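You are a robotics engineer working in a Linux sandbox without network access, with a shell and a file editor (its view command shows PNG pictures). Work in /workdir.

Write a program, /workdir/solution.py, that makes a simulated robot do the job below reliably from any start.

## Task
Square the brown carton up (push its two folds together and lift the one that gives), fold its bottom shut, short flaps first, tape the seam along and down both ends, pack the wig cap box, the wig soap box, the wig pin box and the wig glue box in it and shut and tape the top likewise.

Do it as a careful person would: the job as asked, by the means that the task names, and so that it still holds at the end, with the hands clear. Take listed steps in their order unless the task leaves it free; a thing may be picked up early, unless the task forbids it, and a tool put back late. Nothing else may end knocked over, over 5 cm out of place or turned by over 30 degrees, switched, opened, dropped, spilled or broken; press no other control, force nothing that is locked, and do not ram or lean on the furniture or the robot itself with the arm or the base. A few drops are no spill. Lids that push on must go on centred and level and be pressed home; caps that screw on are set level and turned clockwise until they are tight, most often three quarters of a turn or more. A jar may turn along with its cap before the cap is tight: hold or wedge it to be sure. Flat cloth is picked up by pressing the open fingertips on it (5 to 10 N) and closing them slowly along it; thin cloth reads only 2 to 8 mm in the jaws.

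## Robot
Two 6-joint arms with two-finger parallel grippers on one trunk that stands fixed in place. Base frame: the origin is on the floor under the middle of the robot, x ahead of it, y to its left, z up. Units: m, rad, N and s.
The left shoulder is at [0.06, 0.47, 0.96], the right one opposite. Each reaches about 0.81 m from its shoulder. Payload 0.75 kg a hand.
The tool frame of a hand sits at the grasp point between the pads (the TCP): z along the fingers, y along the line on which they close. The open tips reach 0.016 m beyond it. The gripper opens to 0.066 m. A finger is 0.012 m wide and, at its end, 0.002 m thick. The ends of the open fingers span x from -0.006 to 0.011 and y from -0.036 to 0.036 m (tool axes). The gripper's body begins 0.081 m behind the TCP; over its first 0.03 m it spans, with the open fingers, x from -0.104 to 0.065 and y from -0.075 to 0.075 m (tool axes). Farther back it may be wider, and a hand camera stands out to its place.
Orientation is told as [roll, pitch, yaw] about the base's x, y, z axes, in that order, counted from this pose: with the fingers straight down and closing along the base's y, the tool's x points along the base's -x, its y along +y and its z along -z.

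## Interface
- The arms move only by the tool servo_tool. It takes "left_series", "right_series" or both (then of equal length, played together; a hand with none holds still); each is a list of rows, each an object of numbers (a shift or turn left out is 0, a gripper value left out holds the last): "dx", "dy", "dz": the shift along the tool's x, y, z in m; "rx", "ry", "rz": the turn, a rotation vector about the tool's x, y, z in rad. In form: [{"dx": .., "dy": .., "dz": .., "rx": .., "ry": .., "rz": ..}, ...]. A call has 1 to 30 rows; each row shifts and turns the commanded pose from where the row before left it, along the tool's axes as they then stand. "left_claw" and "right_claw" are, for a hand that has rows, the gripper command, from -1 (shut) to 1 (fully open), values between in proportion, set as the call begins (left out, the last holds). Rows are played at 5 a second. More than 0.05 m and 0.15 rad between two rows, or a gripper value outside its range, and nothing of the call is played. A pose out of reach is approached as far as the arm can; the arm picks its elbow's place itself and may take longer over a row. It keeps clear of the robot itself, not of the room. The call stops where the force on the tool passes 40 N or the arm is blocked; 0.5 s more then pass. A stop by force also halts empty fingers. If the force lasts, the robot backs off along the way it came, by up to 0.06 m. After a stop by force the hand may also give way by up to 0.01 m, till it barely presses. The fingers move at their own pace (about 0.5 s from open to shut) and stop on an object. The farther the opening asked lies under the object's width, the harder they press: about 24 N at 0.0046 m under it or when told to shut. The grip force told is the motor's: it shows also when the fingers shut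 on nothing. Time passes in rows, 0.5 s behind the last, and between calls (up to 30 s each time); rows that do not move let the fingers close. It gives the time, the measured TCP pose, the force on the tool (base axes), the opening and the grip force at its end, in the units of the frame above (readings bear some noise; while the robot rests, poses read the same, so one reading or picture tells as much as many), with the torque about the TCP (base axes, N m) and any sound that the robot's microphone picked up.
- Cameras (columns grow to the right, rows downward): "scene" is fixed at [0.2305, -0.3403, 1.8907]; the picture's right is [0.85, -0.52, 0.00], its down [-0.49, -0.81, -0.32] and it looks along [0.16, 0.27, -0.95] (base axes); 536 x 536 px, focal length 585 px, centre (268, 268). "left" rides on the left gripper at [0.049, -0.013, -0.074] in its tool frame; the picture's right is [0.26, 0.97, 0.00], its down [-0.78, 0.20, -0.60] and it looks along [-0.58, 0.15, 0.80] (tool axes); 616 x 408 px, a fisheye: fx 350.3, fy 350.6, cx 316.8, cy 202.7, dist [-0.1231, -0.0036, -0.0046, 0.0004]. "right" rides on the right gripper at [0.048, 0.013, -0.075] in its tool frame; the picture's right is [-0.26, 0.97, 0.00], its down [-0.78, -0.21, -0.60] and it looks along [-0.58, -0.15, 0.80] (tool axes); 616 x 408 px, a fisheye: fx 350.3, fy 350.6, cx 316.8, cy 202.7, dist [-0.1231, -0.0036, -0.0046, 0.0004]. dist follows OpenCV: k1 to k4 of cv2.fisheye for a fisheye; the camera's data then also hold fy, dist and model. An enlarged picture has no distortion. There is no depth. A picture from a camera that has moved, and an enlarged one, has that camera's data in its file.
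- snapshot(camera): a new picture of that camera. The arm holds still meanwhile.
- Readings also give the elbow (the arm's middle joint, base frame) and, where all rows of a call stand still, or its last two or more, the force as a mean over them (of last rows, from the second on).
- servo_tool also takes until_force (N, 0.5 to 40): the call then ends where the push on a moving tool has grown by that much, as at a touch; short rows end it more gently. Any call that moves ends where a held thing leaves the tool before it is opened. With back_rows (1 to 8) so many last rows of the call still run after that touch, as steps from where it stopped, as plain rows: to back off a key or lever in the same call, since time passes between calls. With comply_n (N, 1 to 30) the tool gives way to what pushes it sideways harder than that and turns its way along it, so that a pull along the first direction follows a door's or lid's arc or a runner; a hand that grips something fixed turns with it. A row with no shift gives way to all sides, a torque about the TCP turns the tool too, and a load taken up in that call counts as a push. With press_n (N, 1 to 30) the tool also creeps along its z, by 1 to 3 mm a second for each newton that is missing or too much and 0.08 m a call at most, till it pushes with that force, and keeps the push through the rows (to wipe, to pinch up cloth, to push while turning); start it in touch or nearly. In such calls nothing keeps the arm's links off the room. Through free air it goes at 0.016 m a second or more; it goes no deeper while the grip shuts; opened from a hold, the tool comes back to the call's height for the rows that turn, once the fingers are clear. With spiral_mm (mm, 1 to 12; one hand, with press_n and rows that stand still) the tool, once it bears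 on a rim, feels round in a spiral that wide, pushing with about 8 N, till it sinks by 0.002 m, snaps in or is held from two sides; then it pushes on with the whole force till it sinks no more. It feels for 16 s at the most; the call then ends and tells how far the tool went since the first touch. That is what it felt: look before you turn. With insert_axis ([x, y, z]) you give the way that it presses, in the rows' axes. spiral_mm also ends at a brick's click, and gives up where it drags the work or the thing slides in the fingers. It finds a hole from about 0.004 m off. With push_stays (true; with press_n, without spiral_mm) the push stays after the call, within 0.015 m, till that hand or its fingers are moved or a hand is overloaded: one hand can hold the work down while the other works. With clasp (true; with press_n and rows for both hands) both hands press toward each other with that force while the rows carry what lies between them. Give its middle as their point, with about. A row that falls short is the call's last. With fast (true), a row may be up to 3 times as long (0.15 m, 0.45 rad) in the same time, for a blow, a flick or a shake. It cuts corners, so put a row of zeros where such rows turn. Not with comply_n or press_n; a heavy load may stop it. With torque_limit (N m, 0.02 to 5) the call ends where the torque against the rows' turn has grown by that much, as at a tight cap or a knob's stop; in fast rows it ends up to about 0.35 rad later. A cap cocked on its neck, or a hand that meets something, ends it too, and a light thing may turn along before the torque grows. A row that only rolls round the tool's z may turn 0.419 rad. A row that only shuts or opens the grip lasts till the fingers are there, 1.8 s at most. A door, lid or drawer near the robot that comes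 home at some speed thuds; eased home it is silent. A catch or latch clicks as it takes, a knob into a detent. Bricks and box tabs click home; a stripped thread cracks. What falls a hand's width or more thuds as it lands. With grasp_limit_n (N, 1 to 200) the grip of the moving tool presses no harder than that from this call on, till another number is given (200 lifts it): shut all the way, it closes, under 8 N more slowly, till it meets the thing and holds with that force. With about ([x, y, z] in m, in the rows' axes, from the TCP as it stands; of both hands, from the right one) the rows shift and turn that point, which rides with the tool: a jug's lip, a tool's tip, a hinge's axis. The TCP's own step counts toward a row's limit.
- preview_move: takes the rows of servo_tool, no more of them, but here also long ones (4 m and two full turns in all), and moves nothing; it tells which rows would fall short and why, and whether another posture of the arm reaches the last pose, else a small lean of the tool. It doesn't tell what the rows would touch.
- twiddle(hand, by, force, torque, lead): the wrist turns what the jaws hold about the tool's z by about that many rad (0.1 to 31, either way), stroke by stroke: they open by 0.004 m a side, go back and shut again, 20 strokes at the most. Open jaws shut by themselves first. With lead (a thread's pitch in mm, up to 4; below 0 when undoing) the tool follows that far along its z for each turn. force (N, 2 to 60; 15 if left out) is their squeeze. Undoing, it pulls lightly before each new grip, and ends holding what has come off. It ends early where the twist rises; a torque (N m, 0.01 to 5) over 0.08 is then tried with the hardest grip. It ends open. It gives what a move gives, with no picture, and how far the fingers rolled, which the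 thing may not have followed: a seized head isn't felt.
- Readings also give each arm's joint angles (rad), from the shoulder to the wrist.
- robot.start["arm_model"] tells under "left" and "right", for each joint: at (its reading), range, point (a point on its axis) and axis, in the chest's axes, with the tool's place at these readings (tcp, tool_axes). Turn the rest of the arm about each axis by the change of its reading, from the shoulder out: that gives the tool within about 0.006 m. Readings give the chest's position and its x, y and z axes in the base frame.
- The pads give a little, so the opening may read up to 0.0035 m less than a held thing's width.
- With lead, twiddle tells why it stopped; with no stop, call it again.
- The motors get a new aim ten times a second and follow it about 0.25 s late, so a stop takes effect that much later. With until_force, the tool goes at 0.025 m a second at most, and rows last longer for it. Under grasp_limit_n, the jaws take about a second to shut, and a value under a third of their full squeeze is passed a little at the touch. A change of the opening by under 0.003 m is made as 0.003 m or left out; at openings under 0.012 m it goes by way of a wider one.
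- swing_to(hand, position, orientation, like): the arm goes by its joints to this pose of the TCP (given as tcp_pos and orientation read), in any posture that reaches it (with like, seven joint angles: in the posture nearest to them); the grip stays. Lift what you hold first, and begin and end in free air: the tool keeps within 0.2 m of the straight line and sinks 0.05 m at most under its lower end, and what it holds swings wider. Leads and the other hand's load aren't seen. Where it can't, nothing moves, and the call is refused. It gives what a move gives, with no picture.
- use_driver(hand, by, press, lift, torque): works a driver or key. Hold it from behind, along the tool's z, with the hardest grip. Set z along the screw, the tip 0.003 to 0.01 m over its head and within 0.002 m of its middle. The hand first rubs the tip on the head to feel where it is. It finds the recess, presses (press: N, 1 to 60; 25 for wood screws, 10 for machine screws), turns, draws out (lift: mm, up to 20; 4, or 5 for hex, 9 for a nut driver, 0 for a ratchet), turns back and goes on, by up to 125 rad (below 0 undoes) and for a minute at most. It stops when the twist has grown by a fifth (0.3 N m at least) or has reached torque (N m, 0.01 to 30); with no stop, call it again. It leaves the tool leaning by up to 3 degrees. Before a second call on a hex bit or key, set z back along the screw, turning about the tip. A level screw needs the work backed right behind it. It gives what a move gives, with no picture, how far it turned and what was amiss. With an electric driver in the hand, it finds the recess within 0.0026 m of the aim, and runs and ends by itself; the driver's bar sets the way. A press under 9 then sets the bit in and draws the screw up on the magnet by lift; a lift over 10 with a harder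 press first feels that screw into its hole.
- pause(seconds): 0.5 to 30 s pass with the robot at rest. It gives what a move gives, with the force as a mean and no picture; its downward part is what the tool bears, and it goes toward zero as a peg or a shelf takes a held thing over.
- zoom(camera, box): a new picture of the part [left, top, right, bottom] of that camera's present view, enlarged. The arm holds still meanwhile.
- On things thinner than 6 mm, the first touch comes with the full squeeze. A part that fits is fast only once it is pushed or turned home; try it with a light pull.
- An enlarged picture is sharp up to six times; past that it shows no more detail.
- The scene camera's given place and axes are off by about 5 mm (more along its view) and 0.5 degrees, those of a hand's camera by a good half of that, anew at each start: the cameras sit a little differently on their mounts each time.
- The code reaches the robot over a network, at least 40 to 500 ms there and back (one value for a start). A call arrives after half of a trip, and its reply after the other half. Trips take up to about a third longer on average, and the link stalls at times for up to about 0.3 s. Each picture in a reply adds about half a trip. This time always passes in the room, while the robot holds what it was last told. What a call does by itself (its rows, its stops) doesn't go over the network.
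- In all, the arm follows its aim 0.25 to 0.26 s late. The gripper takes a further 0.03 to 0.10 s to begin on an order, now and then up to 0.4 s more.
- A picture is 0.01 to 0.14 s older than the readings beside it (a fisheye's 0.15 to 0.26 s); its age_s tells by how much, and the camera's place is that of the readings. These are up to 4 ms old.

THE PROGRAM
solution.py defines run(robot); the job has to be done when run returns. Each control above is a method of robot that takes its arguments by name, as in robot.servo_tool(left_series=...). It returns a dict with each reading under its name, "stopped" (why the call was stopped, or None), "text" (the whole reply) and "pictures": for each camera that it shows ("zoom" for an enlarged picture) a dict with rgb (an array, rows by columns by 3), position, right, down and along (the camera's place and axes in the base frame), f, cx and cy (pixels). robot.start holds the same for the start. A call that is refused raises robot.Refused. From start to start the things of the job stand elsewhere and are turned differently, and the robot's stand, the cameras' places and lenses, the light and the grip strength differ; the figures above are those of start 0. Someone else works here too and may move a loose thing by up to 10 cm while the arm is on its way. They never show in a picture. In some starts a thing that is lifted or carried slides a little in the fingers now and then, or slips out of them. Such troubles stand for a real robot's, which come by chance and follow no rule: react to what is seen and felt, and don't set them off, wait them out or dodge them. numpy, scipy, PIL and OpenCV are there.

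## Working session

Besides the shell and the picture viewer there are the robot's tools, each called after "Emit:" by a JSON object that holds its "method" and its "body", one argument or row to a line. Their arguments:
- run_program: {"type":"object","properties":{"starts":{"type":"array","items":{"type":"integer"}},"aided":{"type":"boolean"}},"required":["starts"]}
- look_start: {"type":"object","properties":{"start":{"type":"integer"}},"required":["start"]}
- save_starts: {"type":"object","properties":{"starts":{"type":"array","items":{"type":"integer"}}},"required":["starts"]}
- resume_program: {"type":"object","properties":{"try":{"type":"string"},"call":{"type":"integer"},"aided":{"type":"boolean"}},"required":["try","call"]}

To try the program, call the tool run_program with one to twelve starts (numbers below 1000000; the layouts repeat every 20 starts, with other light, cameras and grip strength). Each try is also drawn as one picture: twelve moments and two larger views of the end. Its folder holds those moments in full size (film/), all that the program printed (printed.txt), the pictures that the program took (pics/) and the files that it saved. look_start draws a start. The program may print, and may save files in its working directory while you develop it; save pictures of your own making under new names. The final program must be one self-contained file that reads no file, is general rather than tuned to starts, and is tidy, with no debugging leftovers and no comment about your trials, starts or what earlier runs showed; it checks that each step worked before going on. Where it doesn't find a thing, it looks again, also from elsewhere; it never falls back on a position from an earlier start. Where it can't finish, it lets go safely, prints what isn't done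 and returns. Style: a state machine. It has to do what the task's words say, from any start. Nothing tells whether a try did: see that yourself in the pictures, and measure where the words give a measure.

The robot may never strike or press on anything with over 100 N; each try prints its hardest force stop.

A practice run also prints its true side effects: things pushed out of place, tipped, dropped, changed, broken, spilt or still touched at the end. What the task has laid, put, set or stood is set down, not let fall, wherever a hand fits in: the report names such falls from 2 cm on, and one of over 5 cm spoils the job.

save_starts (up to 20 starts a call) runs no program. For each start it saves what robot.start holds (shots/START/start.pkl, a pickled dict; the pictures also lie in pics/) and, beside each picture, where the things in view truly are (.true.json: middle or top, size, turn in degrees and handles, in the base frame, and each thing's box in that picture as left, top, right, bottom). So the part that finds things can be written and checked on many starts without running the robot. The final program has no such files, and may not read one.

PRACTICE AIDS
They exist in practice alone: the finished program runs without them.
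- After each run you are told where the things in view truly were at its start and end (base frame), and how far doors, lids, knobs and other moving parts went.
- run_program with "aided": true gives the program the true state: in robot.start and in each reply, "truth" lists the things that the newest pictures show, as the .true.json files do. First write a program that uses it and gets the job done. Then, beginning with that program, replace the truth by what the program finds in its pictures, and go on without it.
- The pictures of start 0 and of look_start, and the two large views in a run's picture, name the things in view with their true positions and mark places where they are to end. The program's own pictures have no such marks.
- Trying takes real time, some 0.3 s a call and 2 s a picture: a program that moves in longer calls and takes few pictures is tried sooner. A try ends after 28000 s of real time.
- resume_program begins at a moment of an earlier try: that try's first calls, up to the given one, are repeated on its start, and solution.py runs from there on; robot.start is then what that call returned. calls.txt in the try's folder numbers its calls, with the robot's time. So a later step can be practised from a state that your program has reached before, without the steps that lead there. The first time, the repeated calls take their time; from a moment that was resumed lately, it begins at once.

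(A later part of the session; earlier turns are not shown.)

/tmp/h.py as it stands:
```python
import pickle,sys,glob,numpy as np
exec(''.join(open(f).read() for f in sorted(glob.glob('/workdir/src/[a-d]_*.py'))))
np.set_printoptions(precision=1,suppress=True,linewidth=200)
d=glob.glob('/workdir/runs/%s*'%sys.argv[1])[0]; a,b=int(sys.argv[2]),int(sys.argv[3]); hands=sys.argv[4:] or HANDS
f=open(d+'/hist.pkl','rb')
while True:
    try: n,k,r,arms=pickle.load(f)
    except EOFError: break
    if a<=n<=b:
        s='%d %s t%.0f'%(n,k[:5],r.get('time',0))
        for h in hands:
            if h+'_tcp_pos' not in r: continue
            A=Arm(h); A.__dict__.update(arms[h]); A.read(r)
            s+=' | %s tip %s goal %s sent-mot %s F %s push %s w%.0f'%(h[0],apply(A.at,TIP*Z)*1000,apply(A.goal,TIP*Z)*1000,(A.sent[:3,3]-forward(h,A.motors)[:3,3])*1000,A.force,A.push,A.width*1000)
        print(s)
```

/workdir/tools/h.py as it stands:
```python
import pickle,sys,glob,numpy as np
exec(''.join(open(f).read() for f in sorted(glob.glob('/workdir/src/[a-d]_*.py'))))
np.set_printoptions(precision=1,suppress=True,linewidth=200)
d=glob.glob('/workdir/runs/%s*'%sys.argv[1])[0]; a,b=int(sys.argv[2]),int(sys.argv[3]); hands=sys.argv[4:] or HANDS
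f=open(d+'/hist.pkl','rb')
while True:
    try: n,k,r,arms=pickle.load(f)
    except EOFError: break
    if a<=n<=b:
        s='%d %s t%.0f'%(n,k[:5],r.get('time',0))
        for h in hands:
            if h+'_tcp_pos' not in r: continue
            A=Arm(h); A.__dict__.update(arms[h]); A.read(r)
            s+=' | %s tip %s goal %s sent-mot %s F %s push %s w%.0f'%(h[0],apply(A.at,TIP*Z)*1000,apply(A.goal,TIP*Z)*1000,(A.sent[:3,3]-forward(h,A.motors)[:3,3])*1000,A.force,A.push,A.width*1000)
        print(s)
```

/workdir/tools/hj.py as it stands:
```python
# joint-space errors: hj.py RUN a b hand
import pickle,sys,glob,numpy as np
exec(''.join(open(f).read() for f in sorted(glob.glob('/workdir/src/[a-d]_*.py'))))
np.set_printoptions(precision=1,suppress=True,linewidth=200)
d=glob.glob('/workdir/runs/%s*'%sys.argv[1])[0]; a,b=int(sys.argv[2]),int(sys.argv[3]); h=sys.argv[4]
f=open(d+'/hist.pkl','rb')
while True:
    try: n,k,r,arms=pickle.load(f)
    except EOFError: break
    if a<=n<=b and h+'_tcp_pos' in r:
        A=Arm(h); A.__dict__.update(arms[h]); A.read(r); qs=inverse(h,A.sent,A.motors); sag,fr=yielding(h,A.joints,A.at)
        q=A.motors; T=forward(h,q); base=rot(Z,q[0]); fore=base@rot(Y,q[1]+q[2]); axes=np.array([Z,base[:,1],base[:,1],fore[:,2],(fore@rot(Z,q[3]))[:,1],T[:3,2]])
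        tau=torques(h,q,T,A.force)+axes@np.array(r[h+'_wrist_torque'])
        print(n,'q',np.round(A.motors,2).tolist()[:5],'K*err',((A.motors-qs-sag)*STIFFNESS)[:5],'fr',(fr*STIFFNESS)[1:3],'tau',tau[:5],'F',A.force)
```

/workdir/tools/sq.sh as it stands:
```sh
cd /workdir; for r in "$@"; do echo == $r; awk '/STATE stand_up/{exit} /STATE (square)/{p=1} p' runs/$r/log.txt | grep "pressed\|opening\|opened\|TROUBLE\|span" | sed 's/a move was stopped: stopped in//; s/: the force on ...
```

Emit:
{"method": "run_program", "body": {
  "starts": [43,46,31,48],
  "aided": true
}}

```text
start 43: the program ran to its end; ended at 173 s after 95 calls; force stops 0; side effects: none; picture: runs/102_start43/film.png
truly, at the start (base frame, m): brown carton middle [0.5, 0.265, 0.742], turned -90.0 degrees; wig cap box middle [0.386, -0.088, 0.761], turned -92.0 degrees; brown carton inside top [0.456, 0.265, 0.818], turned -90.0 degrees; wig soap box middle [0.472, -0.087, 0.76], turned -90.0 degrees; wig pin box middle [0.554, -0.087, 0.758], turned -89.0 degrees; wig glue box middle [0.626, -0.086, 0.759], turned -87.0 degrees; brown carton left bottom flap middle [0.415, 0.3, 0.748], turned to 0.0 degrees (shut 90.0, open 0.0); brown carton front bottom flap middle [0.411, 0.265, 0.742], turned to 0.0 degrees (shut 90.0, open 0.0); brown carton left wall middle [0.5, 0.3, 0.748], turned to 2.0 degrees (shut 90.0, open 0.0); brown carton back bottom flap middle [0.411, 0.115, 0.751], turned to 0.0 degrees (shut 90.0, open 0.0); order tray middle [0.506, -0.087, 0.745], turned -90.0 degrees; brown carton right bottom flap middle [0.415, 0.08, 0.744], turned to -0.0 degrees (shut 90.0, open 0.0); brown carton left top flap middle [0.585, 0.3, 0.748], turned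 to 0.0 degrees (shut 90.0, open 0.0); brown carton back wall middle [0.5, 0.115, 0.751], turned to 178.0 degrees (shut 90.0, open 0.0); brown carton front top flap middle [0.589, 0.265, 0.742], turned to 0.0 degrees (shut 90.0, open 0.0); red tape gun middle [0.502, 0.509, 0.773], turned -2.0 degrees
truly, at the end (base frame, m): brown carton middle [0.404, 0.124, 0.742], turned -94.0 degrees; wig cap box middle [0.385, -0.089, 0.761], turned -92.0 degrees; brown carton inside top [0.36, 0.128, 0.818], turned -94.0 degrees; wig soap box middle [0.471, -0.088, 0.76], turned -90.0 degrees; wig pin box middle [0.553, -0.087, 0.758], turned -89.0 degrees; wig glue box middle [0.625, -0.087, 0.759], turned -87.0 degrees; brown carton left bottom flap middle [0.328, 0.239, 0.819], turned to 0.4 degrees (shut 90.0, open 0.0); brown carton right bottom flap middle [0.311, 0.016, 0.818], turned to -0.1 degrees (shut 90.0, open 0.0); brown carton left wall middle [0.413, 0.232, 0.819], turned to 87.1 degrees (shut 90.0, open 0.0); brown carton back bottom flap middle [0.315, 0.124, 0.895], turned to 0.5 degrees (shut 90.0, open 0.0); brown carton right wall middle [0.395, 0.009, 0.819], turned to 87.1 degrees (shut 90.0, open 0.0); brown carton back wall middle [0.404, 0.117, 0.895], turned to 92.9 degrees (shut 90.0, open 0.0); brown carton right top flap middle [0.48, 0.003, 0.818], turned to -0.0 degrees (shut 90.0, open 0.0); brown carton left top flap middle [0.498, 0.226, 0.819], turned to 0.0 degrees (shut 90.0, open 0.0); brown carton back top flap middle [0.492, 0.11, 0.895], turned to 0.0 degrees (shut 90.0, open 0.0); order tray middle [0.505, -0.088, 0.745], turned -89.0 degrees
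truly, parts that move: brown carton left bottom flap turns from 90 (shut) to 0 (open) degrees: 0 at the start, 0 to 0.4 on the way, 0.4 at the end; brown carton front bottom flap turns from 90 (shut) to 0 (open) degrees: 0 at the start, 0 to 0 on the way, 0 at the end; brown carton left wall turns from 90 (shut) to 0 (open) degrees: 2 at the start, 2 to 135 on the way, 87.1 at the end; brown carton back bottom flap turns from 90 (shut) to 0 (open) degrees: 0 at the start, 0 to 0.5 on the way, 0.5 at the end; brown carton right bottom flap turns from 90 (shut) to 0 (open) degrees: -0 at the start, -0.1 to -0 on the way, -0.1 at the end; brown carton left top flap turns from 90 (shut) to 0 (open) degrees: 0 at the start, 0 to 0 on the way, 0 at the end; brown carton back wall turns from 90 (shut) to 0 (open) degrees: 178 at the start, 45 to 178 on the way, 92.9 at the end; brown carton front top flap turns from 90 (shut) to 0 (open) degrees: 0 at the start, 0 to 0 on the way, 0 at the end
END stand_up 0 4

start 46: the program ran to its end; ended at 155 s after 94 calls; force stops 0; side effects: none; picture: runs/102_start46/film.png
truly, at the start (base frame, m): wig cap box middle [0.219, -0.114, 0.761], turned -91.0 degrees; brown carton inside top [0.306, 0.265, 0.818], turned -90.0 degrees; wig soap box middle [0.305, -0.112, 0.76], turned -89.0 degrees; wig pin box middle [0.387, -0.109, 0.758], turned -87.0 degrees; wig glue box middle [0.459, -0.107, 0.759], turned -86.0 degrees; order tray middle [0.339, -0.111, 0.745], turned -88.0 degrees; brown carton right wall middle [0.35, 0.08, 0.744], turned to 2.0 degrees (shut 90.0, open 0.0); brown carton back wall middle [0.35, 0.115, 0.751], turned to 178.0 degrees (shut 90.0, open 0.0); brown carton right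 bottom flap middle [0.265, 0.08, 0.744], turned to -0.0 degrees (shut 90.0, open 0.0); brown carton back bottom flap middle [0.261, 0.115, 0.751], turned to 0.0 degrees (shut 90.0, open 0.0); brown carton back top flap middle [0.439, 0.115, 0.751], turned to 0.0 degrees (shut 90.0, open 0.0); brown carton left top flap middle [0.435, 0.3, 0.748], turned to 0.0 degrees (shut 90.0, open 0.0); red tape gun middle [0.362, 0.507, 0.773], turned -2.0 degrees; brown carton left wall middle [0.35, 0.3, 0.748], turned to 2.0 degrees (shut 90.0, open 0.0); brown carton front top flap middle [0.439, 0.265, 0.742], turned to 0.0 degrees (shut 90.0, open 0.0); carton leaflet middle [0.674, 0.241, 0.873], turned -93.0 degrees
truly, at the end (base frame, m): brown carton middle [0.38, 0.092, 0.742], turned -90.0 degrees; wig cap box middle [0.219, -0.114, 0.761], turned -91.0 degrees; wig soap box middle [0.305, -0.112, 0.76], turned -89.0 degrees; wig pin box middle [0.387, -0.109, 0.758], turned -87.0 degrees; wig glue box middle [0.459, -0.107, 0.759], turned -86.0 degrees; brown carton left bottom flap middle [0.295, 0.207, 0.819], turned to 0.0 degrees (shut 90.0, open 0.0); brown carton right bottom flap middle [0.295, -0.017, 0.819], turned to -0.0 degrees (shut 90.0, open 0.0); brown carton left wall middle [0.38, 0.207, 0.819], turned to 92.2 degrees (shut 90.0, open 0.0); brown carton back bottom flap middle [0.291, 0.098, 0.895], turned to 0.0 degrees (shut 90.0, open 0.0); brown carton right wall middle [0.38, -0.017, 0.819], turned to 92.2 degrees (shut 90.0, open 0.0); brown carton back wall middle [0.38, 0.098, 0.895], turned to 87.8 degrees (shut 90.0, open 0.0); brown carton left top flap middle [0.465, 0.207, 0.819], turned to 0.0 degrees (shut 90.0, open 0.0); brown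 carton right top flap middle [0.465, -0.017, 0.819], turned to 0.1 degrees (shut 90.0, open 0.0); order tray middle [0.339, -0.111, 0.745], turned -88.0 degrees; brown carton back top flap middle [0.469, 0.098, 0.895], turned to 0.3 degrees (shut 90.0, open 0.0); red tape gun middle [0.362, 0.507, 0.773], turned -2.0 degrees
truly, parts that move: brown carton right wall turns from 90 (shut) to 0 (open) degrees: 2 at the start, 2 to 135 on the way, 92.2 at the end; brown carton back wall turns from 90 (shut) to 0 (open) degrees: 178 at the start, 45 to 178 on the way, 87.8 at the end; brown carton right bottom flap turns from 90 (shut) to 0 (open) degrees: -0 at the start, -0 to -0 on the way, -0 at the end; brown carton back bottom flap turns from 90 (shut) to 0 (open) degrees: 0 at the start, 0 to 0 on the way, 0 at the end; brown carton back top flap turns from 90 (shut) to 0 (open) degrees: 0 at the start, 0 to 0.5 on the way, 0.3 at the end; brown carton left top flap turns from 90 (shut) to 0 (open) degrees: 0 at the start, 0 to 0 on the way, 0 at the end; brown carton left wall turns from 90 (shut) to 0 (open) degrees: 2 at the start, 2 to 135 on the way, 92.2 at the end; brown carton front top flap turns from 90 (shut) to 0 (open) degrees: 0 at the start, 0 to 0.3 on the way, 0.3 at the end
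END stand_up 0 4

start 31: the program ran to its end; ended at 230 s after 127 calls; force stops 3, the hardest at 40 N; side effects: carton is still touched; carton right is still touched; carton left is still touched; picture: runs/102_start31/film.png
truly, at the start (base frame, m): brown carton middle [0.5, 0.215, 0.742], turned -90.0 degrees; wig cap box middle [0.383, -0.179, 0.761], turned -101.0 degrees; brown carton inside top [0.455, 0.215, 0.818], turned -90.0 degrees; wig soap box middle [0.468, -0.192, 0.76], turned -99.0 degrees; wig pin box middle [0.549, -0.204, 0.758], turned -98.0 degrees; wig glue box middle [0.62, -0.215, 0.759], turned -96.0 degrees; brown carton left bottom flap middle [0.415, 0.25, 0.748], turned to 0.0 degrees (shut 90.0, open 0.0); brown carton front bottom flap middle [0.411, 0.215, 0.742], turned to 0.0 degrees (shut 90.0, open 0.0); brown carton back bottom flap middle [0.411, 0.065, 0.751], turned to 0.0 degrees (shut 90.0, open 0.0); brown carton left wall middle [0.5, 0.25, 0.748], turned to 2.0 degrees (shut 90.0, open 0.0); brown carton back wall middle [0.5, 0.065, 0.751], turned to 178.0 degrees (shut 90.0, open 0.0); brown carton left top flap middle [0.585, 0.25, 0.748], turned to 0.0 degrees (shut 90.0, open 0.0); brown carton front top flap middle [0.589, 0.215, 0.742], turned to 0.0 degrees (shut 90.0, open 0.0); brown carton back top flap middle [0.589, 0.065, 0.751], turned to 0.0 degrees (shut 90.0, open 0.0); red tape gun middle [0.511, 0.477, 0.773], turned 8.0 degrees; packing tray middle [0.516, 0.477, 0.745], turned -82.0 degrees
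truly, at the end (base frame, m): brown carton middle [0.414, 0.21, 0.742], turned -96.0 degrees; wig cap box middle [0.383, -0.179, 0.761], turned -101.0 degrees; brown carton inside top [0.37, 0.215, 0.819], turned -96.0 degrees; wig soap box middle [0.468, -0.192, 0.76], turned -99.0 degrees; wig pin box middle [0.549, -0.204, 0.758], turned -98.0 degrees; wig glue box middle [0.62, -0.215, 0.759], turned -96.0 degrees; brown carton right wall middle [0.395, 0.026, 0.746], turned to 2.0 degrees (shut 90.0, open 0.0); brown carton left wall middle [0.418, 0.245, 0.749], turned to 2.0 degrees (shut 90.0, open 0.0); brown carton right bottom flap middle [0.311, 0.035, 0.746], turned to -0.0 degrees (shut 90.0, open 0.0); brown carton back wall middle [0.399, 0.061, 0.752], turned to 178.0 degrees (shut 90.0, open 0.0); brown carton left bottom flap middle [0.334, 0.254, 0.749], turned to 0.0 degrees (shut 90.0, open 0.0); brown carton left top flap middle [0.503, 0.236, 0.749], turned to 0.0 degrees (shut 90.0, open 0.0); brown carton right top flap middle [0.479, 0.017, 0.746], turned to -0.0 degrees (shut 90.0, open 0.0); brown carton back bottom flap middle [0.31, 0.07, 0.752], turned to 0.4 degrees (shut 90.0, open 0.0); brown carton front bottom flap middle [0.326, 0.219, 0.743], turned to 0.2 degrees (shut 90.0, open 0.0); brown carton back top flap middle [0.487, 0.051, 0.752], turned to 0.0 degrees (shut 90.0, open 0.0)
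truly, parts that move: brown carton left bottom flap turns from 90 (shut) to 0 (open) degrees: 0 at the start, 0 to 0 on the way, 0 at the end; brown carton front bottom flap turns from 90 (shut) to 0 (open) degrees: 0 at the start, 0 to 0.2 on the way, 0.2 at the end; brown carton back bottom flap turns from 90 (shut) to 0 (open) degrees: 0 at the start, 0 to 0.5 on the way, 0.4 at the end; brown carton left wall turns from 90 (shut) to 0 (open) degrees: 2 at the start, 2 to 2 on the way, 2 at the end; brown carton back wall turns from 90 (shut) to 0 (open) degrees: 178 at the start, 178 to 178 on the way, 178 at the end; brown carton left top flap turns from 90 (shut) to 0 (open) degrees: 0 at the start, 0 to 0 on the way, 0 at the end; brown carton front top flap turns from 90 (shut) to 0 (open) degrees: 0 at the start, 0 to 0.1 on the way, 0.1 at the end; brown carton back top flap turns from 90 (shut) to 0 (open) degrees: 0 at the start, 0 to 0 on the way, 0 at the end
END retreat 0 4

start 48: the program ran to its end; ended at 170 s after 94 calls; force stops 0; side effects: none; picture: runs/102_start48/film.png
truly, at the start (base frame, m): brown carton middle [0.45, 0.215, 0.742], turned -90.0 degrees; wig cap box middle [0.336, -0.218, 0.761], turned -80.0 degrees; brown carton inside top [0.405, 0.215, 0.818], turned -90.0 degrees; wig soap box middle [0.42, -0.2, 0.76], turned -78.0 degrees; wig pin box middle [0.5, -0.182, 0.758], turned -77.0 degrees; wig glue box middle [0.571, -0.167, 0.759], turned -75.0 degrees; brown carton left bottom flap middle [0.365, 0.25, 0.748], turned to 0.0 degrees (shut 90.0, open 0.0); brown carton front bottom flap middle [0.361, 0.215, 0.742], turned to 0.0 degrees (shut 90.0, open 0.0); brown carton back bottom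 flap middle [0.361, 0.065, 0.751], turned to 0.0 degrees (shut 90.0, open 0.0); brown carton left wall middle [0.45, 0.25, 0.748], turned to 2.0 degrees (shut 90.0, open 0.0); brown carton back wall middle [0.45, 0.065, 0.751], turned to 178.0 degrees (shut 90.0, open 0.0); order tray middle [0.453, -0.193, 0.745], turned -78.0 degrees; brown carton left top flap middle [0.535, 0.25, 0.748], turned to 0.0 degrees (shut 90.0, open 0.0); brown carton front top flap middle [0.539, 0.215, 0.742], turned to 0.0 degrees (shut 90.0, open 0.0); brown carton back top flap middle [0.539, 0.065, 0.751], turned to 0.0 degrees (shut 90.0, open 0.0); red tape gun middle [0.458, 0.477, 0.773], turned -8.0 degrees
truly, at the end (base frame, m): brown carton middle [0.401, 0.06, 0.742], turned -92.0 degrees; wig cap box middle [0.336, -0.218, 0.761], turned -80.0 degrees; wig soap box middle [0.42, -0.2, 0.76], turned -78.0 degrees; wig pin box middle [0.5, -0.182, 0.758], turned -77.0 degrees; wig glue box middle [0.571, -0.167, 0.759], turned -75.0 degrees; brown carton left bottom flap middle [0.32, 0.176, 0.819], turned to 0.0 degrees (shut 90.0, open 0.0); brown carton right bottom flap middle [0.313, -0.048, 0.819], turned to -0.0 degrees (shut 90.0, open 0.0); brown carton left wall middle [0.405, 0.173, 0.819], turned to 90.9 degrees (shut 90.0, open 0.0); brown carton back bottom flap middle [0.313, 0.066, 0.895], turned to 0.4 degrees (shut 90.0, open 0.0); brown carton right wall middle [0.398, -0.05, 0.819], turned to 90.9 degrees (shut 90.0, open 0.0); brown carton back wall middle [0.401, 0.063, 0.895], turned to 89.1 degrees (shut 90.0, open 0.0); brown carton left top flap middle [0.49, 0.171, 0.819], turned to 0.0 degrees (shut 90.0, open 0.0); brown carton right top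 flap middle [0.483, -0.053, 0.819], turned to -0.0 degrees (shut 90.0, open 0.0); brown carton back top flap middle [0.49, 0.06, 0.895], turned to 0.0 degrees (shut 90.0, open 0.0); order tray middle [0.453, -0.193, 0.745], turned -78.0 degrees; red tape gun middle [0.458, 0.477, 0.773], turned -8.0 degrees
truly, parts that move: brown carton left bottom flap turns from 90 (shut) to 0 (open) degrees: 0 at the start, 0 to 0 on the way, 0 at the end; brown carton front bottom flap turns from 90 (shut) to 0 (open) degrees: 0 at the start, 0 to 0.1 on the way, 0.1 at the end; brown carton back bottom flap turns from 90 (shut) to 0 (open) degrees: 0 at the start, 0 to 0.5 on the way, 0.4 at the end; brown carton left wall turns from 90 (shut) to 0 (open) degrees: 2 at the start, 2 to 135 on the way, 90.9 at the end; brown carton back wall turns from 90 (shut) to 0 (open) degrees: 178 at the start, 45 to 178 on the way, 89.1 at the end; brown carton left top flap turns from 90 (shut) to 0 (open) degrees: 0 at the start, 0 to 0 on the way, 0 at the end; brown carton front top flap turns from 90 (shut) to 0 (open) degrees: 0 at the start, 0 to 0 on the way, 0 at the end; brown carton back top flap turns from 90 (shut) to 0 (open) degrees: 0 at the start, 0 to 0 on the way, 0 at the end
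END stand_up 0 4
```

```bash
cd /workdir && bash tools/sq.sh 102_start{43,46,31,48}
```

```text
== 102_start43
 [82 t129] pressed L m 1,0,0 R m 0,0,-3 | true 408,210,746 az86 co2
 span 369.1 360.3 
 [83 t133] opening L m 0,-1,0 R m -1,3,8 | true 411,216,777 az87 co26
 [85 t142] opened L m -2,-4,0 R m -3,3,0 | true 402,99,892 az87 co135
== 102_start46
 [81 t113] pressed L m 0,0,0 R m 3,0,-2 | true 382,194,746 az90 co2
 span 370.5 361.4 
 [82 t116] opening L m 0,-1,0 R m -1,4,11 | true 381,201,778 az90 co27
 [84 t125] opened L m -2,-2,0 R m -2,3,0 | true 379,72,893 az91 co135
== 102_start31
 [81 t120] pressed L m 0,0,0 R m -2,1,-6 | true 416,121,747 az88 co2
 TROUBLE row 9 (right hand) 40N
 [104 t174] pressed L m 0,0,0 R m 2,1,-5 | true 413,131,747 az87 co2
 TROUBLE row 8 (right hand) 40N
 [126 t228] pressed L m 2,1,0 R m 2,1,-6 | true 409,136,747 az85 co2
 TROUBLE row 7 (right hand) 40N
== 102_start48
 [81 t126] pressed L m 0,0,0 R m 1,0,-3 | true 403,144,746 az88 co2
 span 369.3 361.0 
 [82 t130] opening L m 1,-1,0 R m 0,3,7 | true 403,150,777 az88 co26
 [84 t138] opened L m -2,-3,1 R m -2,3,0 | true 399,40,892 az88 co135
```

```bash
cd /workdir; python3 tools/h.py 102_start31 74 82 right | cut -c1-170; python3 tools/hj.py 102_start31 78 82 right | cut -c1-170; echo; python3 tools/h.py 102_start48 76 82 right | cut -c1-170; python3 tools/hj.py 102_start48 78 82 right | cut -c1-170; grep "right (" runs/102_start{31,48,43,46}/log.txt | grep "(\([0-9]*\), -\?1, " | cut -c1-170; grep "table\|calibrated" runs/102_start{31,48}/log.txt | cut -c1-260
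```

```text
74 servo t109 | r tip [ 342.4 -113.4  987.5] goal [ 343.4 -113.   985.1] sent-mot [-0.2 -0.1 14.4] F [6.5 6.3 0.5] push [0. 0. 0.] w66
75 swing t111 | r tip [406.5 -85.3 834.1] goal [ 343.4 -113.   985.1] sent-mot [-65.7 -27.1 167.7] F [-12.8 -10.9   1.9] push [0. 0. 0.] w66
76 servo t112 | r tip [408.9 -86.  786.9] goal [408.9 -84.7 786.7] sent-mot [1.5 1.  1.2] F [3.9 4.3 5.3] push [0. 0. 0.] w0
77 servo t114 | r tip [409.5 -85.3 745.6] goal [408.9 -84.7 746.1] sent-mot [2.5 1.6 3.3] F [-0.5  0.1  5.7] push [0. 0. 0.] w0
78 servo t115 | r tip [408.9 -86.  741.4] goal [408.9 -84.7 746.1] sent-mot [ -4.6  -4.9 -13.2] F [-0.9 -0.5 17.7] push [-0. -0. -8.] w0
79 servo t116 | r tip [409.6 -85.5 747.5] goal [408.9 -86.  747.2] sent-mot [ 5.5  4.7 23.7] F [13.4  9.8 -9.6] push [0. 0. 0.] w0
80 servo t118 | r tip [411.1 -63.6 742.6] goal [409.4 -56.6 747.2] sent-mot [ 0.7 11.1  9.8] F [-14.6 -18.3   5.1] push [0. 0. 0.] w0
81 servo t120 | r tip [407.  -62.7 741.4] goal [409.3 -63.4 747.2] sent-mot [-9.3 37.1 43.1] F [ 19.4  -6.2 -10.1] push [ 0.3 24.  -0.6] w0
82 servo t122 | r tip [397.4 -63.8 743.5] goal [409.5 -54.3 792.9] sent-mot [ 5.  27.2 79. ] F [2.1 1.  0.9] push [ 0.1 12.8 -1.9] w0
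78 q [0.71, 0.71, 1.61, 0.49, 0.62] K*err [ 0.2 -5.5 -2.6  0.2 -0.6] fr [2.4 2.7] tau [ 0.4 -8.4 -4.   0.5  0.2] F [-0.9 -0.5 17.7]
79 q [0.71, 0.7, 1.61, 0.48, 0.63] K*err [ 0.1  2.5 -2.8  0.  -0.6] fr [2.4 2.8] tau [-1.7  1.6 -3.9  0.1 -3. ] F [13.4  9.8 -9.6]
80 q [0.75, 0.75, 1.51, 0.43, 0.67] K*err [-1.7 -2.   4.7 -0.5  0. ] fr [2.5 2.8] tau [-0.8  1.6  7.  -0.9  3.5] F [-14.6 -18.3   5.1]
81 q [0.75, 0.75, 1.53, 0.44, 0.66] K*err [-7.5  4.5  3.5 -2.9  2. ] fr [2.5 2.8] tau [-9.7  3.9 -0.4 -2.2 -2.2] F [ 19.4  -6.2 -10.1]
82 q [0.76, 0.74, 1.54, 0.45, 0.69] K*err [-2.  12.9 -2.4 -4.1 -1.3] fr [2.5 2.8] tau [-0.4 -0.6 -0.8 -0.  -0.2] F [2.1 1.  0.9]

76 servo t118 | r tip [405.7 -63.9 786.8] goal [404.7 -63.2 786.7] sent-mot [4.6 4.4 5.9] F [ -9.  -10.4   4.9] push [0. 0. 0.] w0
77 servo t120 | r tip [404.5 -65.  745.9] goal [404.7 -63.2 746.1] sent-mot [3.3 3.  3.1] F [-3.7 -4.2  6.4] push [0. 0. 0.] w0
78 servo t121 | r tip [405.4 -65.2 743.8] goal [404.7 -63.2 746.1] sent-mot [ -5.1  -4.8 -16.3] F [-3.2 -5.9 19.1] push [-0. -0. -8.] w0
79 servo t122 | r tip [405.  -65.1 749.7] goal [405.4 -65.2 749.6] sent-mot [ 6.7  5.8 24.9] F [11.2 10.8 -9.7] push [0. 0. 0.] w0
80 servo t124 | r tip [407.4 -42.2 747.4] goal [406.5 -37.9 749.6] sent-mot [1.3 8.6 7.7] F [-12.6 -17.4   5.8] push [0. 0. 0.] w0
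81 servo t126 | r tip [406.9 -41.9 746.9] goal [406.3 -42.  749.6] sent-mot [-2.5 19.2 28.2] F [ 6.5 -5.5 -6. ] push [ 0.3 10.1 -0.2] w0
82 servo t130 | r tip [406.6 -28.2 806.9] goal [406.7 -31.  800.1] sent-mot [-5.  15.9 24.2] F [12.6  0.8 -0.1] push [ 0.3 12.3 -2. ] w0
78 q [0.77, 0.74, 1.56, 0.44, 0.66] K*err [-0.1 -6.4 -1.5  0.3 -0.5] fr [2.5 2.8] tau [-0.7 -8.2 -2.3  0.4  0.9] F [-3.2 -5.9 19.1]
79 q [0.77, 0.72, 1.56, 0.43, 0.67] K*err [ 0.1  2.4 -2.   0.1 -0.2] fr [2.4 2.8] tau [-0.9  1.8 -3.4  0.2 -2.7] F [11.2 10.8 -9.7]
80 q [0.8, 0.78, 1.46, 0.39, 0.71] K*err [-1.2 -2.5  5.8  0.  -0.6] fr [2.5 2.8] tau [-0.8  0.8  6.  -0.7  3.3] F [-12.6 -17.4   5.8]
81 q [0.8, 0.78, 1.46, 0.39, 0.71] K*err [-3.4  2.3 -0.4 -1.2  1.3] fr [2.5 2.8] tau [-4.6  2.7  1.1 -1.3 -0.8] F [ 6.5 -5.5 -6. ]
82 q [0.8, 0.66, 1.48, 0.47, 0.74] K*err [-3.1  1.6 -3.5 -1.9  2.4] fr [2.5 2.9] tau [-5.  -0.8 -2.7 -0.9 -1.8] F [12.6  0.8 -0.1]
runs/102_start31/log.txt:    right (0, 1, 8) cost 2.8 gap 11 graze 32 [ 0.72  0.62  1.6   0.44  0.7  -1.14] [ 0.62  0.3   1.64  0.69  0.89 -1.29]
runs/102_start31/log.txt:    right (0, 1, 8) cost 1.3 gap 16 graze 32 [ 0.75  0.62  1.61  0.43  0.68 -1.07] [ 0.64  0.27  1.69  0.68  0.85 -1.25]
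runs/102_start31/log.txt:    right (0, 1, 8) cost 1.0 gap 20 graze 32 [ 0.79  0.59  1.66  0.41  0.62 -0.98] [ 0.68  0.21  1.77  0.67  0.78 -1.18]
runs/102_start48/log.txt:    right (0, 1, 8) cost 1.0 gap 27 graze 32 [ 0.76  0.65  1.55  0.41  0.71 -1.06] [ 0.63  0.28  1.67  0.68  0.87 -1.27]
runs/102_start43/log.txt:    right (0, 1, 8) cost 4.1 gap 8 graze 32 [ 0.88  0.74  1.36  0.33  0.74 -0.83] [ 0.77  0.34  1.58  0.61  0.8  -1.08]
runs/102_start46/log.txt:    right (0, 1, 0) cost 1.1 gap 14 graze 32 [ 0.82  0.69  1.53  0.62  0.62 -1.21] [ 0.71  0.31  1.63  0.67  0.85 -1.22]
runs/102_start31/log.txt:    calibrated 4495 8903 [array([-0.48,  0.41,  0.01,  2.92,  0.99, -2.51, -1.14,  1.49,  0.25, -0.1 , -0.18, -0.01]), array([ 0.27,  0.37, -0.34,  0.49, -0.22,  3.34,  0.83,  2.09, -1.08, -0.33,  0.2 ,  0.02])]
runs/102_start31/log.txt:    table {'left': array([-1.9, 12.2, -3. ]), 'right': array([ -0.2, -12.3,  -0.7])}
runs/102_start31/log.txt:    table {'left': array([-3.4, 11.5, -2.9]), 'right': array([ -0.8, -12.4,  -0.5])}
runs/102_start31/log.txt:    table {'left': array([-2.3, 10.7, -3.2]), 'right': array([ -3. , -12.1,  -0.6])}
runs/102_start48/log.txt:    calibrated 5119 9066 [array([-0.39, -0.2 ,  0.21,  1.02, -2.5 ,  1.05, -2.45, -1.21,  3.18, -0.34,  0.15,  0.01]), array([-0.45, -0.07, -0.13,  1.52, -2.22,  5.04,  4.45,  1.65, -4.62,  0.05, -0.21,  0.03])]
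runs/102_start48/log.txt:    table {'left': array([-2.8,  9.5, -0.1]), 'right': array([  0.3, -12.9,   1.7])}
```

```bash
cd /workdir && cat src/n_square.py
```

```text
# ---------------------------------------------------------------- squaring the carton up

LYING = np.column_stack([Y, Z, X])
BUCKLING = ((24, 0.0012), (25, 0.0), (26, 0.0018))
# the corner's angle, the lower long wall's tilt, and the share of the buckling force: near the right shoulder, and far from it
OPENINGS = (((0, 0, 1), (2, 0, 1), (8, 0, 1), (20, 0, 0.54)),
            ((0, 0, 0.42), (2, -2.3, 0.55), (2, -4.6, 0.8), (2, -6.2, 1), (9, -4.5, 1), (22, 0, 0.52)))
CORNERS = (8, 20, 30, 45, 60, 75, 90, 101, 112, 122, 129, 131)
TILTS = (0, 0, 0, 2, 4, 6, 9, 11, 22, 32, 39, 41)
PUSHES = (24, 13, 10, 7, 6, 5, 4, 4, 4, 4, 4, 5)
EASING = ((120, 32), (108, 20), (96, 8), (88, 0))
LEAVING = ((0.02, 0.01), (0.03, 0.06))
SQUARED_Y, EDGE, BESIDE, PINNING = 0.06, 0.0055, 0.011, 8


class Squarer(Surveyor):

    def flat_shift(self):
        """How far to drag the flat carton, so that it is within easy reach and leaves both hands room."""
        k = self.carton
        left_hand = apply(k.T, [(y, 0.055, -0.031) for y in np.arange(0.281, 0, -0.035)])
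        right_side = apply(k.T, [(-0.185, 0, -0.127), (-0.185, 0, 0.127)] + [(y, 0, 0) for y in np.arange(-0.205, 0, 0.05)])

        def cost(shift):
            camera, *knuckles = distances(left_hand + shift, parts(GUN, *self.things[GUN])) - 0.016
            return (tight(camera, 0.03) / 3 + tight(min(knuckles), 0.025)
                    + tight(distances(right_side + shift, [self.things["order tray"]]).min(), 0.018)
                    + (max(abs(k.T[0, 3] + shift[0] - 0.412) - 0.008, 0) / 0.012) ** 2 + (shift[1] / 0.06) ** 2)

        best = min(grid(0.18, 0.005) * [1, 0.6, 0], key=cost)
        return best * (cost(0 * best) > cost(best) + 1.5)

    def drag_flat(self):
        """Press the flat carton down with open fingertips, ahead of its middle, and pull it along the table."""
        k, shift = self.carton, self.flat_shift()
        top = np.r_[(k.T[:3, 3] + 0.075 * unit(shift))[:2], TABLE + 0.017]
        ways = []
        for hand in HANDS:
            out, options = unit((top - shoulder(hand)) * [1, 1, 0]), []
            for lean in (0, 6, 12):
                at = tip_pose(top, aim(out * np.sin(rad(lean)) - Z * np.cos(rad(lean)), np.cross(Z, out)))
                options.append((lean, (lean / 8) ** 2, [shifted(at, d) for d in (0.03 * Z, 0 * Z, shift - 0.005 * Z, shift + 0.03 * Z)]))
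            ways.append(choose(hand, options, hand_balls(hand, 0.045), self.fixed(), None, self.body[hand].joints))
        way = min(ways, key=lambda way: way.cost)
        hand = way.hand
        self.enter(way, 0.045)
        self.body.move(0.06, **{hand: way.path[1]})
        self.body.land(**{hand: -9 * Z})
        self.body.move(0.03, push={hand: [-7 * Z, 3 * unit(shift) - 7 * Z]}, **{hand: [shifted(self.body[hand].goal, s * shift) for s in (0.1, 1)]})
        self.body.move(0.08, push={hand: 0 * Z}, **{hand: way.path[3]})
        self.carton = k.at(shifted(k.T, shift))

    def square(self, attempt):
        """Push the two folds together, lift one, bend the carton well past square and let it spring back.

        Far from its shoulder the right arm can't lift while it pushes hard; there the push grows as the fold rises.
        """
        k = self.carton
        across = unit(k.T[:3, 0] * [1, 1, 0])
        foot = np.r_[k.panels()["front"][0][:2, 3], TABLE] - across * LENGTH / 2
        begun = np.degrees(k.corner) if k.corner > rad(12) else 0
        far = np.linalg.norm((foot - WIDTH * across - shoulder("right"))[:2]) > 0.535
        force, higher = BUCKLING[attempt % len(BUCKLING)]
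        opening = [(begun, 0, np.interp(begun, CORNERS, PUSHES))] if begun else list(np.array(OPENINGS[int(far)]) * (1, 1, force))
        bending = [stage for stage in zip(CORNERS, TILTS, PUSHES) if stage[0] > 1.2 * opening[-1][0]]
        free = distances(foot + np.outer((-0.127, 0, 0.127), np.cross(across, Z)), [self.things["order tray"]]).min() - 0.012
        slide = 0 if begun else np.clip(foot[1] + LENGTH / 2 - min(SQUARED_Y, self.things[GUN][0][1, 3] - 0.3), 0, max(free, 0))
        found = {hand: np.zeros(3) for hand in HANDS}

        def fold(hand, corner, tilt, key, off=0.0, up=0.0):
            """The pose that puts the edge of the shut fingertips on a fold's hinge."""
            (lean, flip, more), rise = key, max(corner, 2) - tilt
            if hand == "left":
                reach = LENGTH * np.array([np.cos(rad(tilt)), np.sin(rad(tilt))])
                steep, lean = np.interp(corner, (25, 90), (71, 42 + more)), lean - np.interp(corner, (25, 90), (0, 10))
            else:
                steep = np.interp(corner, (15, 35, 90, 160), (60 + more, 54, 52, 35))
                reach = WIDTH * np.array([-np.cos(rad(rise)), np.sin(rad(rise))])
            reach += LENGTH * np.array([1 - np.cos(rad(tilt)), -np.sin(rad(tilt))]) * (tilt < 0)
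            tip = foot + found[hand] + (reach[0] + SIDE[hand] * off - np.interp(rise, (22, 80), (0, slide))) * across + (reach[1] + CARD + up) * Z
            fingers = -SIDE[hand] * across * np.cos(rad(steep)) - Z * np.sin(rad(steep))
            return tip_pose(tip, rot(across, -rad(lean)) @ aim(fingers, flip * SIDE[hand] * np.cross(across, Z)), -EDGE * flip)

        def shaped(corner, tilt):
            state = Carton(pose(R=rot(np.cross(across, Z), rad(tilt)) @ aim(np.cross(across, Z), Z)), rad(max(corner, 2)))
            left = apply(state.panels()["front"][0], [LENGTH / 2, 0, -CARD / 2])
            return state.at(shifted(state.T, apply(fold("left", corner, tilt, (0, 1, 0)), [-EDGE, 0, TIP]) - left)).blocks()

        def lying(corner, share):
            middle = foot + (LENGTH / 2 - share * slide - WIDTH / 2 * np.cos(rad(corner))) * across
            return Carton(k.T, rad(corner)).on_table(aim(np.cross(across, Z), Z), middle)

        ways, course = {}, [stage[:2] for stage in opening + bending] + list(EASING)
        scene = [([], [])] * 2 + [([], shaped(*s)) for s in course]
        for hand, leans in (("left", (15, 25, 35)), ("right", (0, 10, 20, 30))):
            keys = [(lean, flip, more) for lean in leans for flip in (1, -1) for more in (0, 8)]
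            options = [(key, ((key[0] - leans[0]) / 20) ** 2 + 0.5 * (key[1] < 0) + key[2] / 10,
                        [fold(hand, begun, 0, key, BESIDE, up) for up in (0.04, 0)] + [fold(hand, *s, key) for s in course]
                        + [fold(hand, 88, 0, key, *step) for step in LEAVING]) for key in keys]
            ways[hand] = choose(hand, options, hand_balls(hand, 0), self.fixed(but=TRAYS), lambda key: scene, self.body[hand].joints)
        for way in ways.values():
            self.enter(way, 0.0)

        def both(corner, tilt, off=0.0, up=0.0):
            return {hand: fold(hand, corner, tilt, way.key, off, up) for hand, way in ways.items()}

        def diagonal(poses):
            left, right = (apply(poses[hand], [-EDGE * ways[hand].key[1], 0, TIP]) for hand in HANDS)
            return left - right

        def span():
            return np.linalg.norm(diagonal({hand: self.body[hand].at for hand in HANDS}))

        def run(speed, states):
            poses = [both(corner, tilt) for corner, tilt, _ in states]
            push = {hand: [-SIDE[hand] * squeeze * unit(diagonal(p)) - PINNING * Z * (hand == "left" and corner < 25)
                           for (corner, _, squeeze), p in zip(states, poses)] for hand in HANDS}
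            self.body.move(speed, push=push, rows=3, **{hand: [p[hand] for p in poses] for hand in HANDS})

        def over_table(hand, T):
            return apply(T, [EDGE * ways[hand].key[1], 0, TIP])[2] - TABLE

        def buckle():
            """With the left tip pinned on the table, push the flat carton against it and lift a fold."""
            found["right"][2] += higher
            self.body.move(0.05, push={"right": 0 * Z}, **both(0, 0))
            self.body.settle("right", within=0.001)
            found["right"] += (found["left"] - found["right"]) @ across * across
            self.body.move(0.02, right=both(0, 0, -0.005)["right"])
            found["right"] += (self.body["right"].miss() @ across + 0.005) * across
            self.body["right"].yield_to(both(0, 0)["right"])
            run(0.03, opening[:1])
            flat = span()
            self.check("pressed")
            if abs(flat - LENGTH - WIDTH) > 0.014 or self.body["left"].miss()[2] > 0.002:
                raise Trouble("the fingertips don't bear on the folds")
            run(0.02, opening[1:])
            self.note("span", round(flat * 1000, 1), round(span() * 1000, 1), {hand: (1000 * off).round(1) for hand, off in found.items()})
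            self.check("opening")
            if not flat - 0.014 < span() < flat - 0.0025:
                raise Trouble("the flat carton doesn't open")

        beside, feeling = both(begun, 0, BESIDE), HANDS[:1 if begun else 2]
        self.body.move(0.05, **{hand: shifted(T, (0.004 - over_table(hand, T)) * Z * (hand in feeling)) for hand, T in beside.items()})
        self.body.land(**{hand: -PINNING * Z for hand in feeling})
        for hand in feeling:
            T = self.body[hand].goal
            found[hand] = np.r_[(T - beside[hand])[:2, 3], over_table(hand, T)] + SIDE[hand] * BESIDE * across
        self.note("table", {hand: (1000 * off).round(1) for hand, off in found.items()})
        if max(off[2] for off in found.values()) > 0.005:
            raise Trouble("a hand has come down on something")
        self.maybe += [lying(corner, share) for corner, share in ((90, 1), (70, 1), (45, 0.5), (20, 0))]
        if begun:
            found["right"][:2] = found["left"][:2]
        else:
            buckle()
        run(0.045, opening * bool(begun) + bending)
        self.check("opened")
        self.robot.pause(seconds=17)
        self.check("held")
        run(0.06, [(*state, 1) for state in EASING])
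        self.body.move(0.08, push={hand: 0 * Z for hand in HANDS}, **{hand: [both(88, 0, *step)[hand] for step in LEAVING] for hand in HANDS})
        self.carton = lying(90, 1)
```

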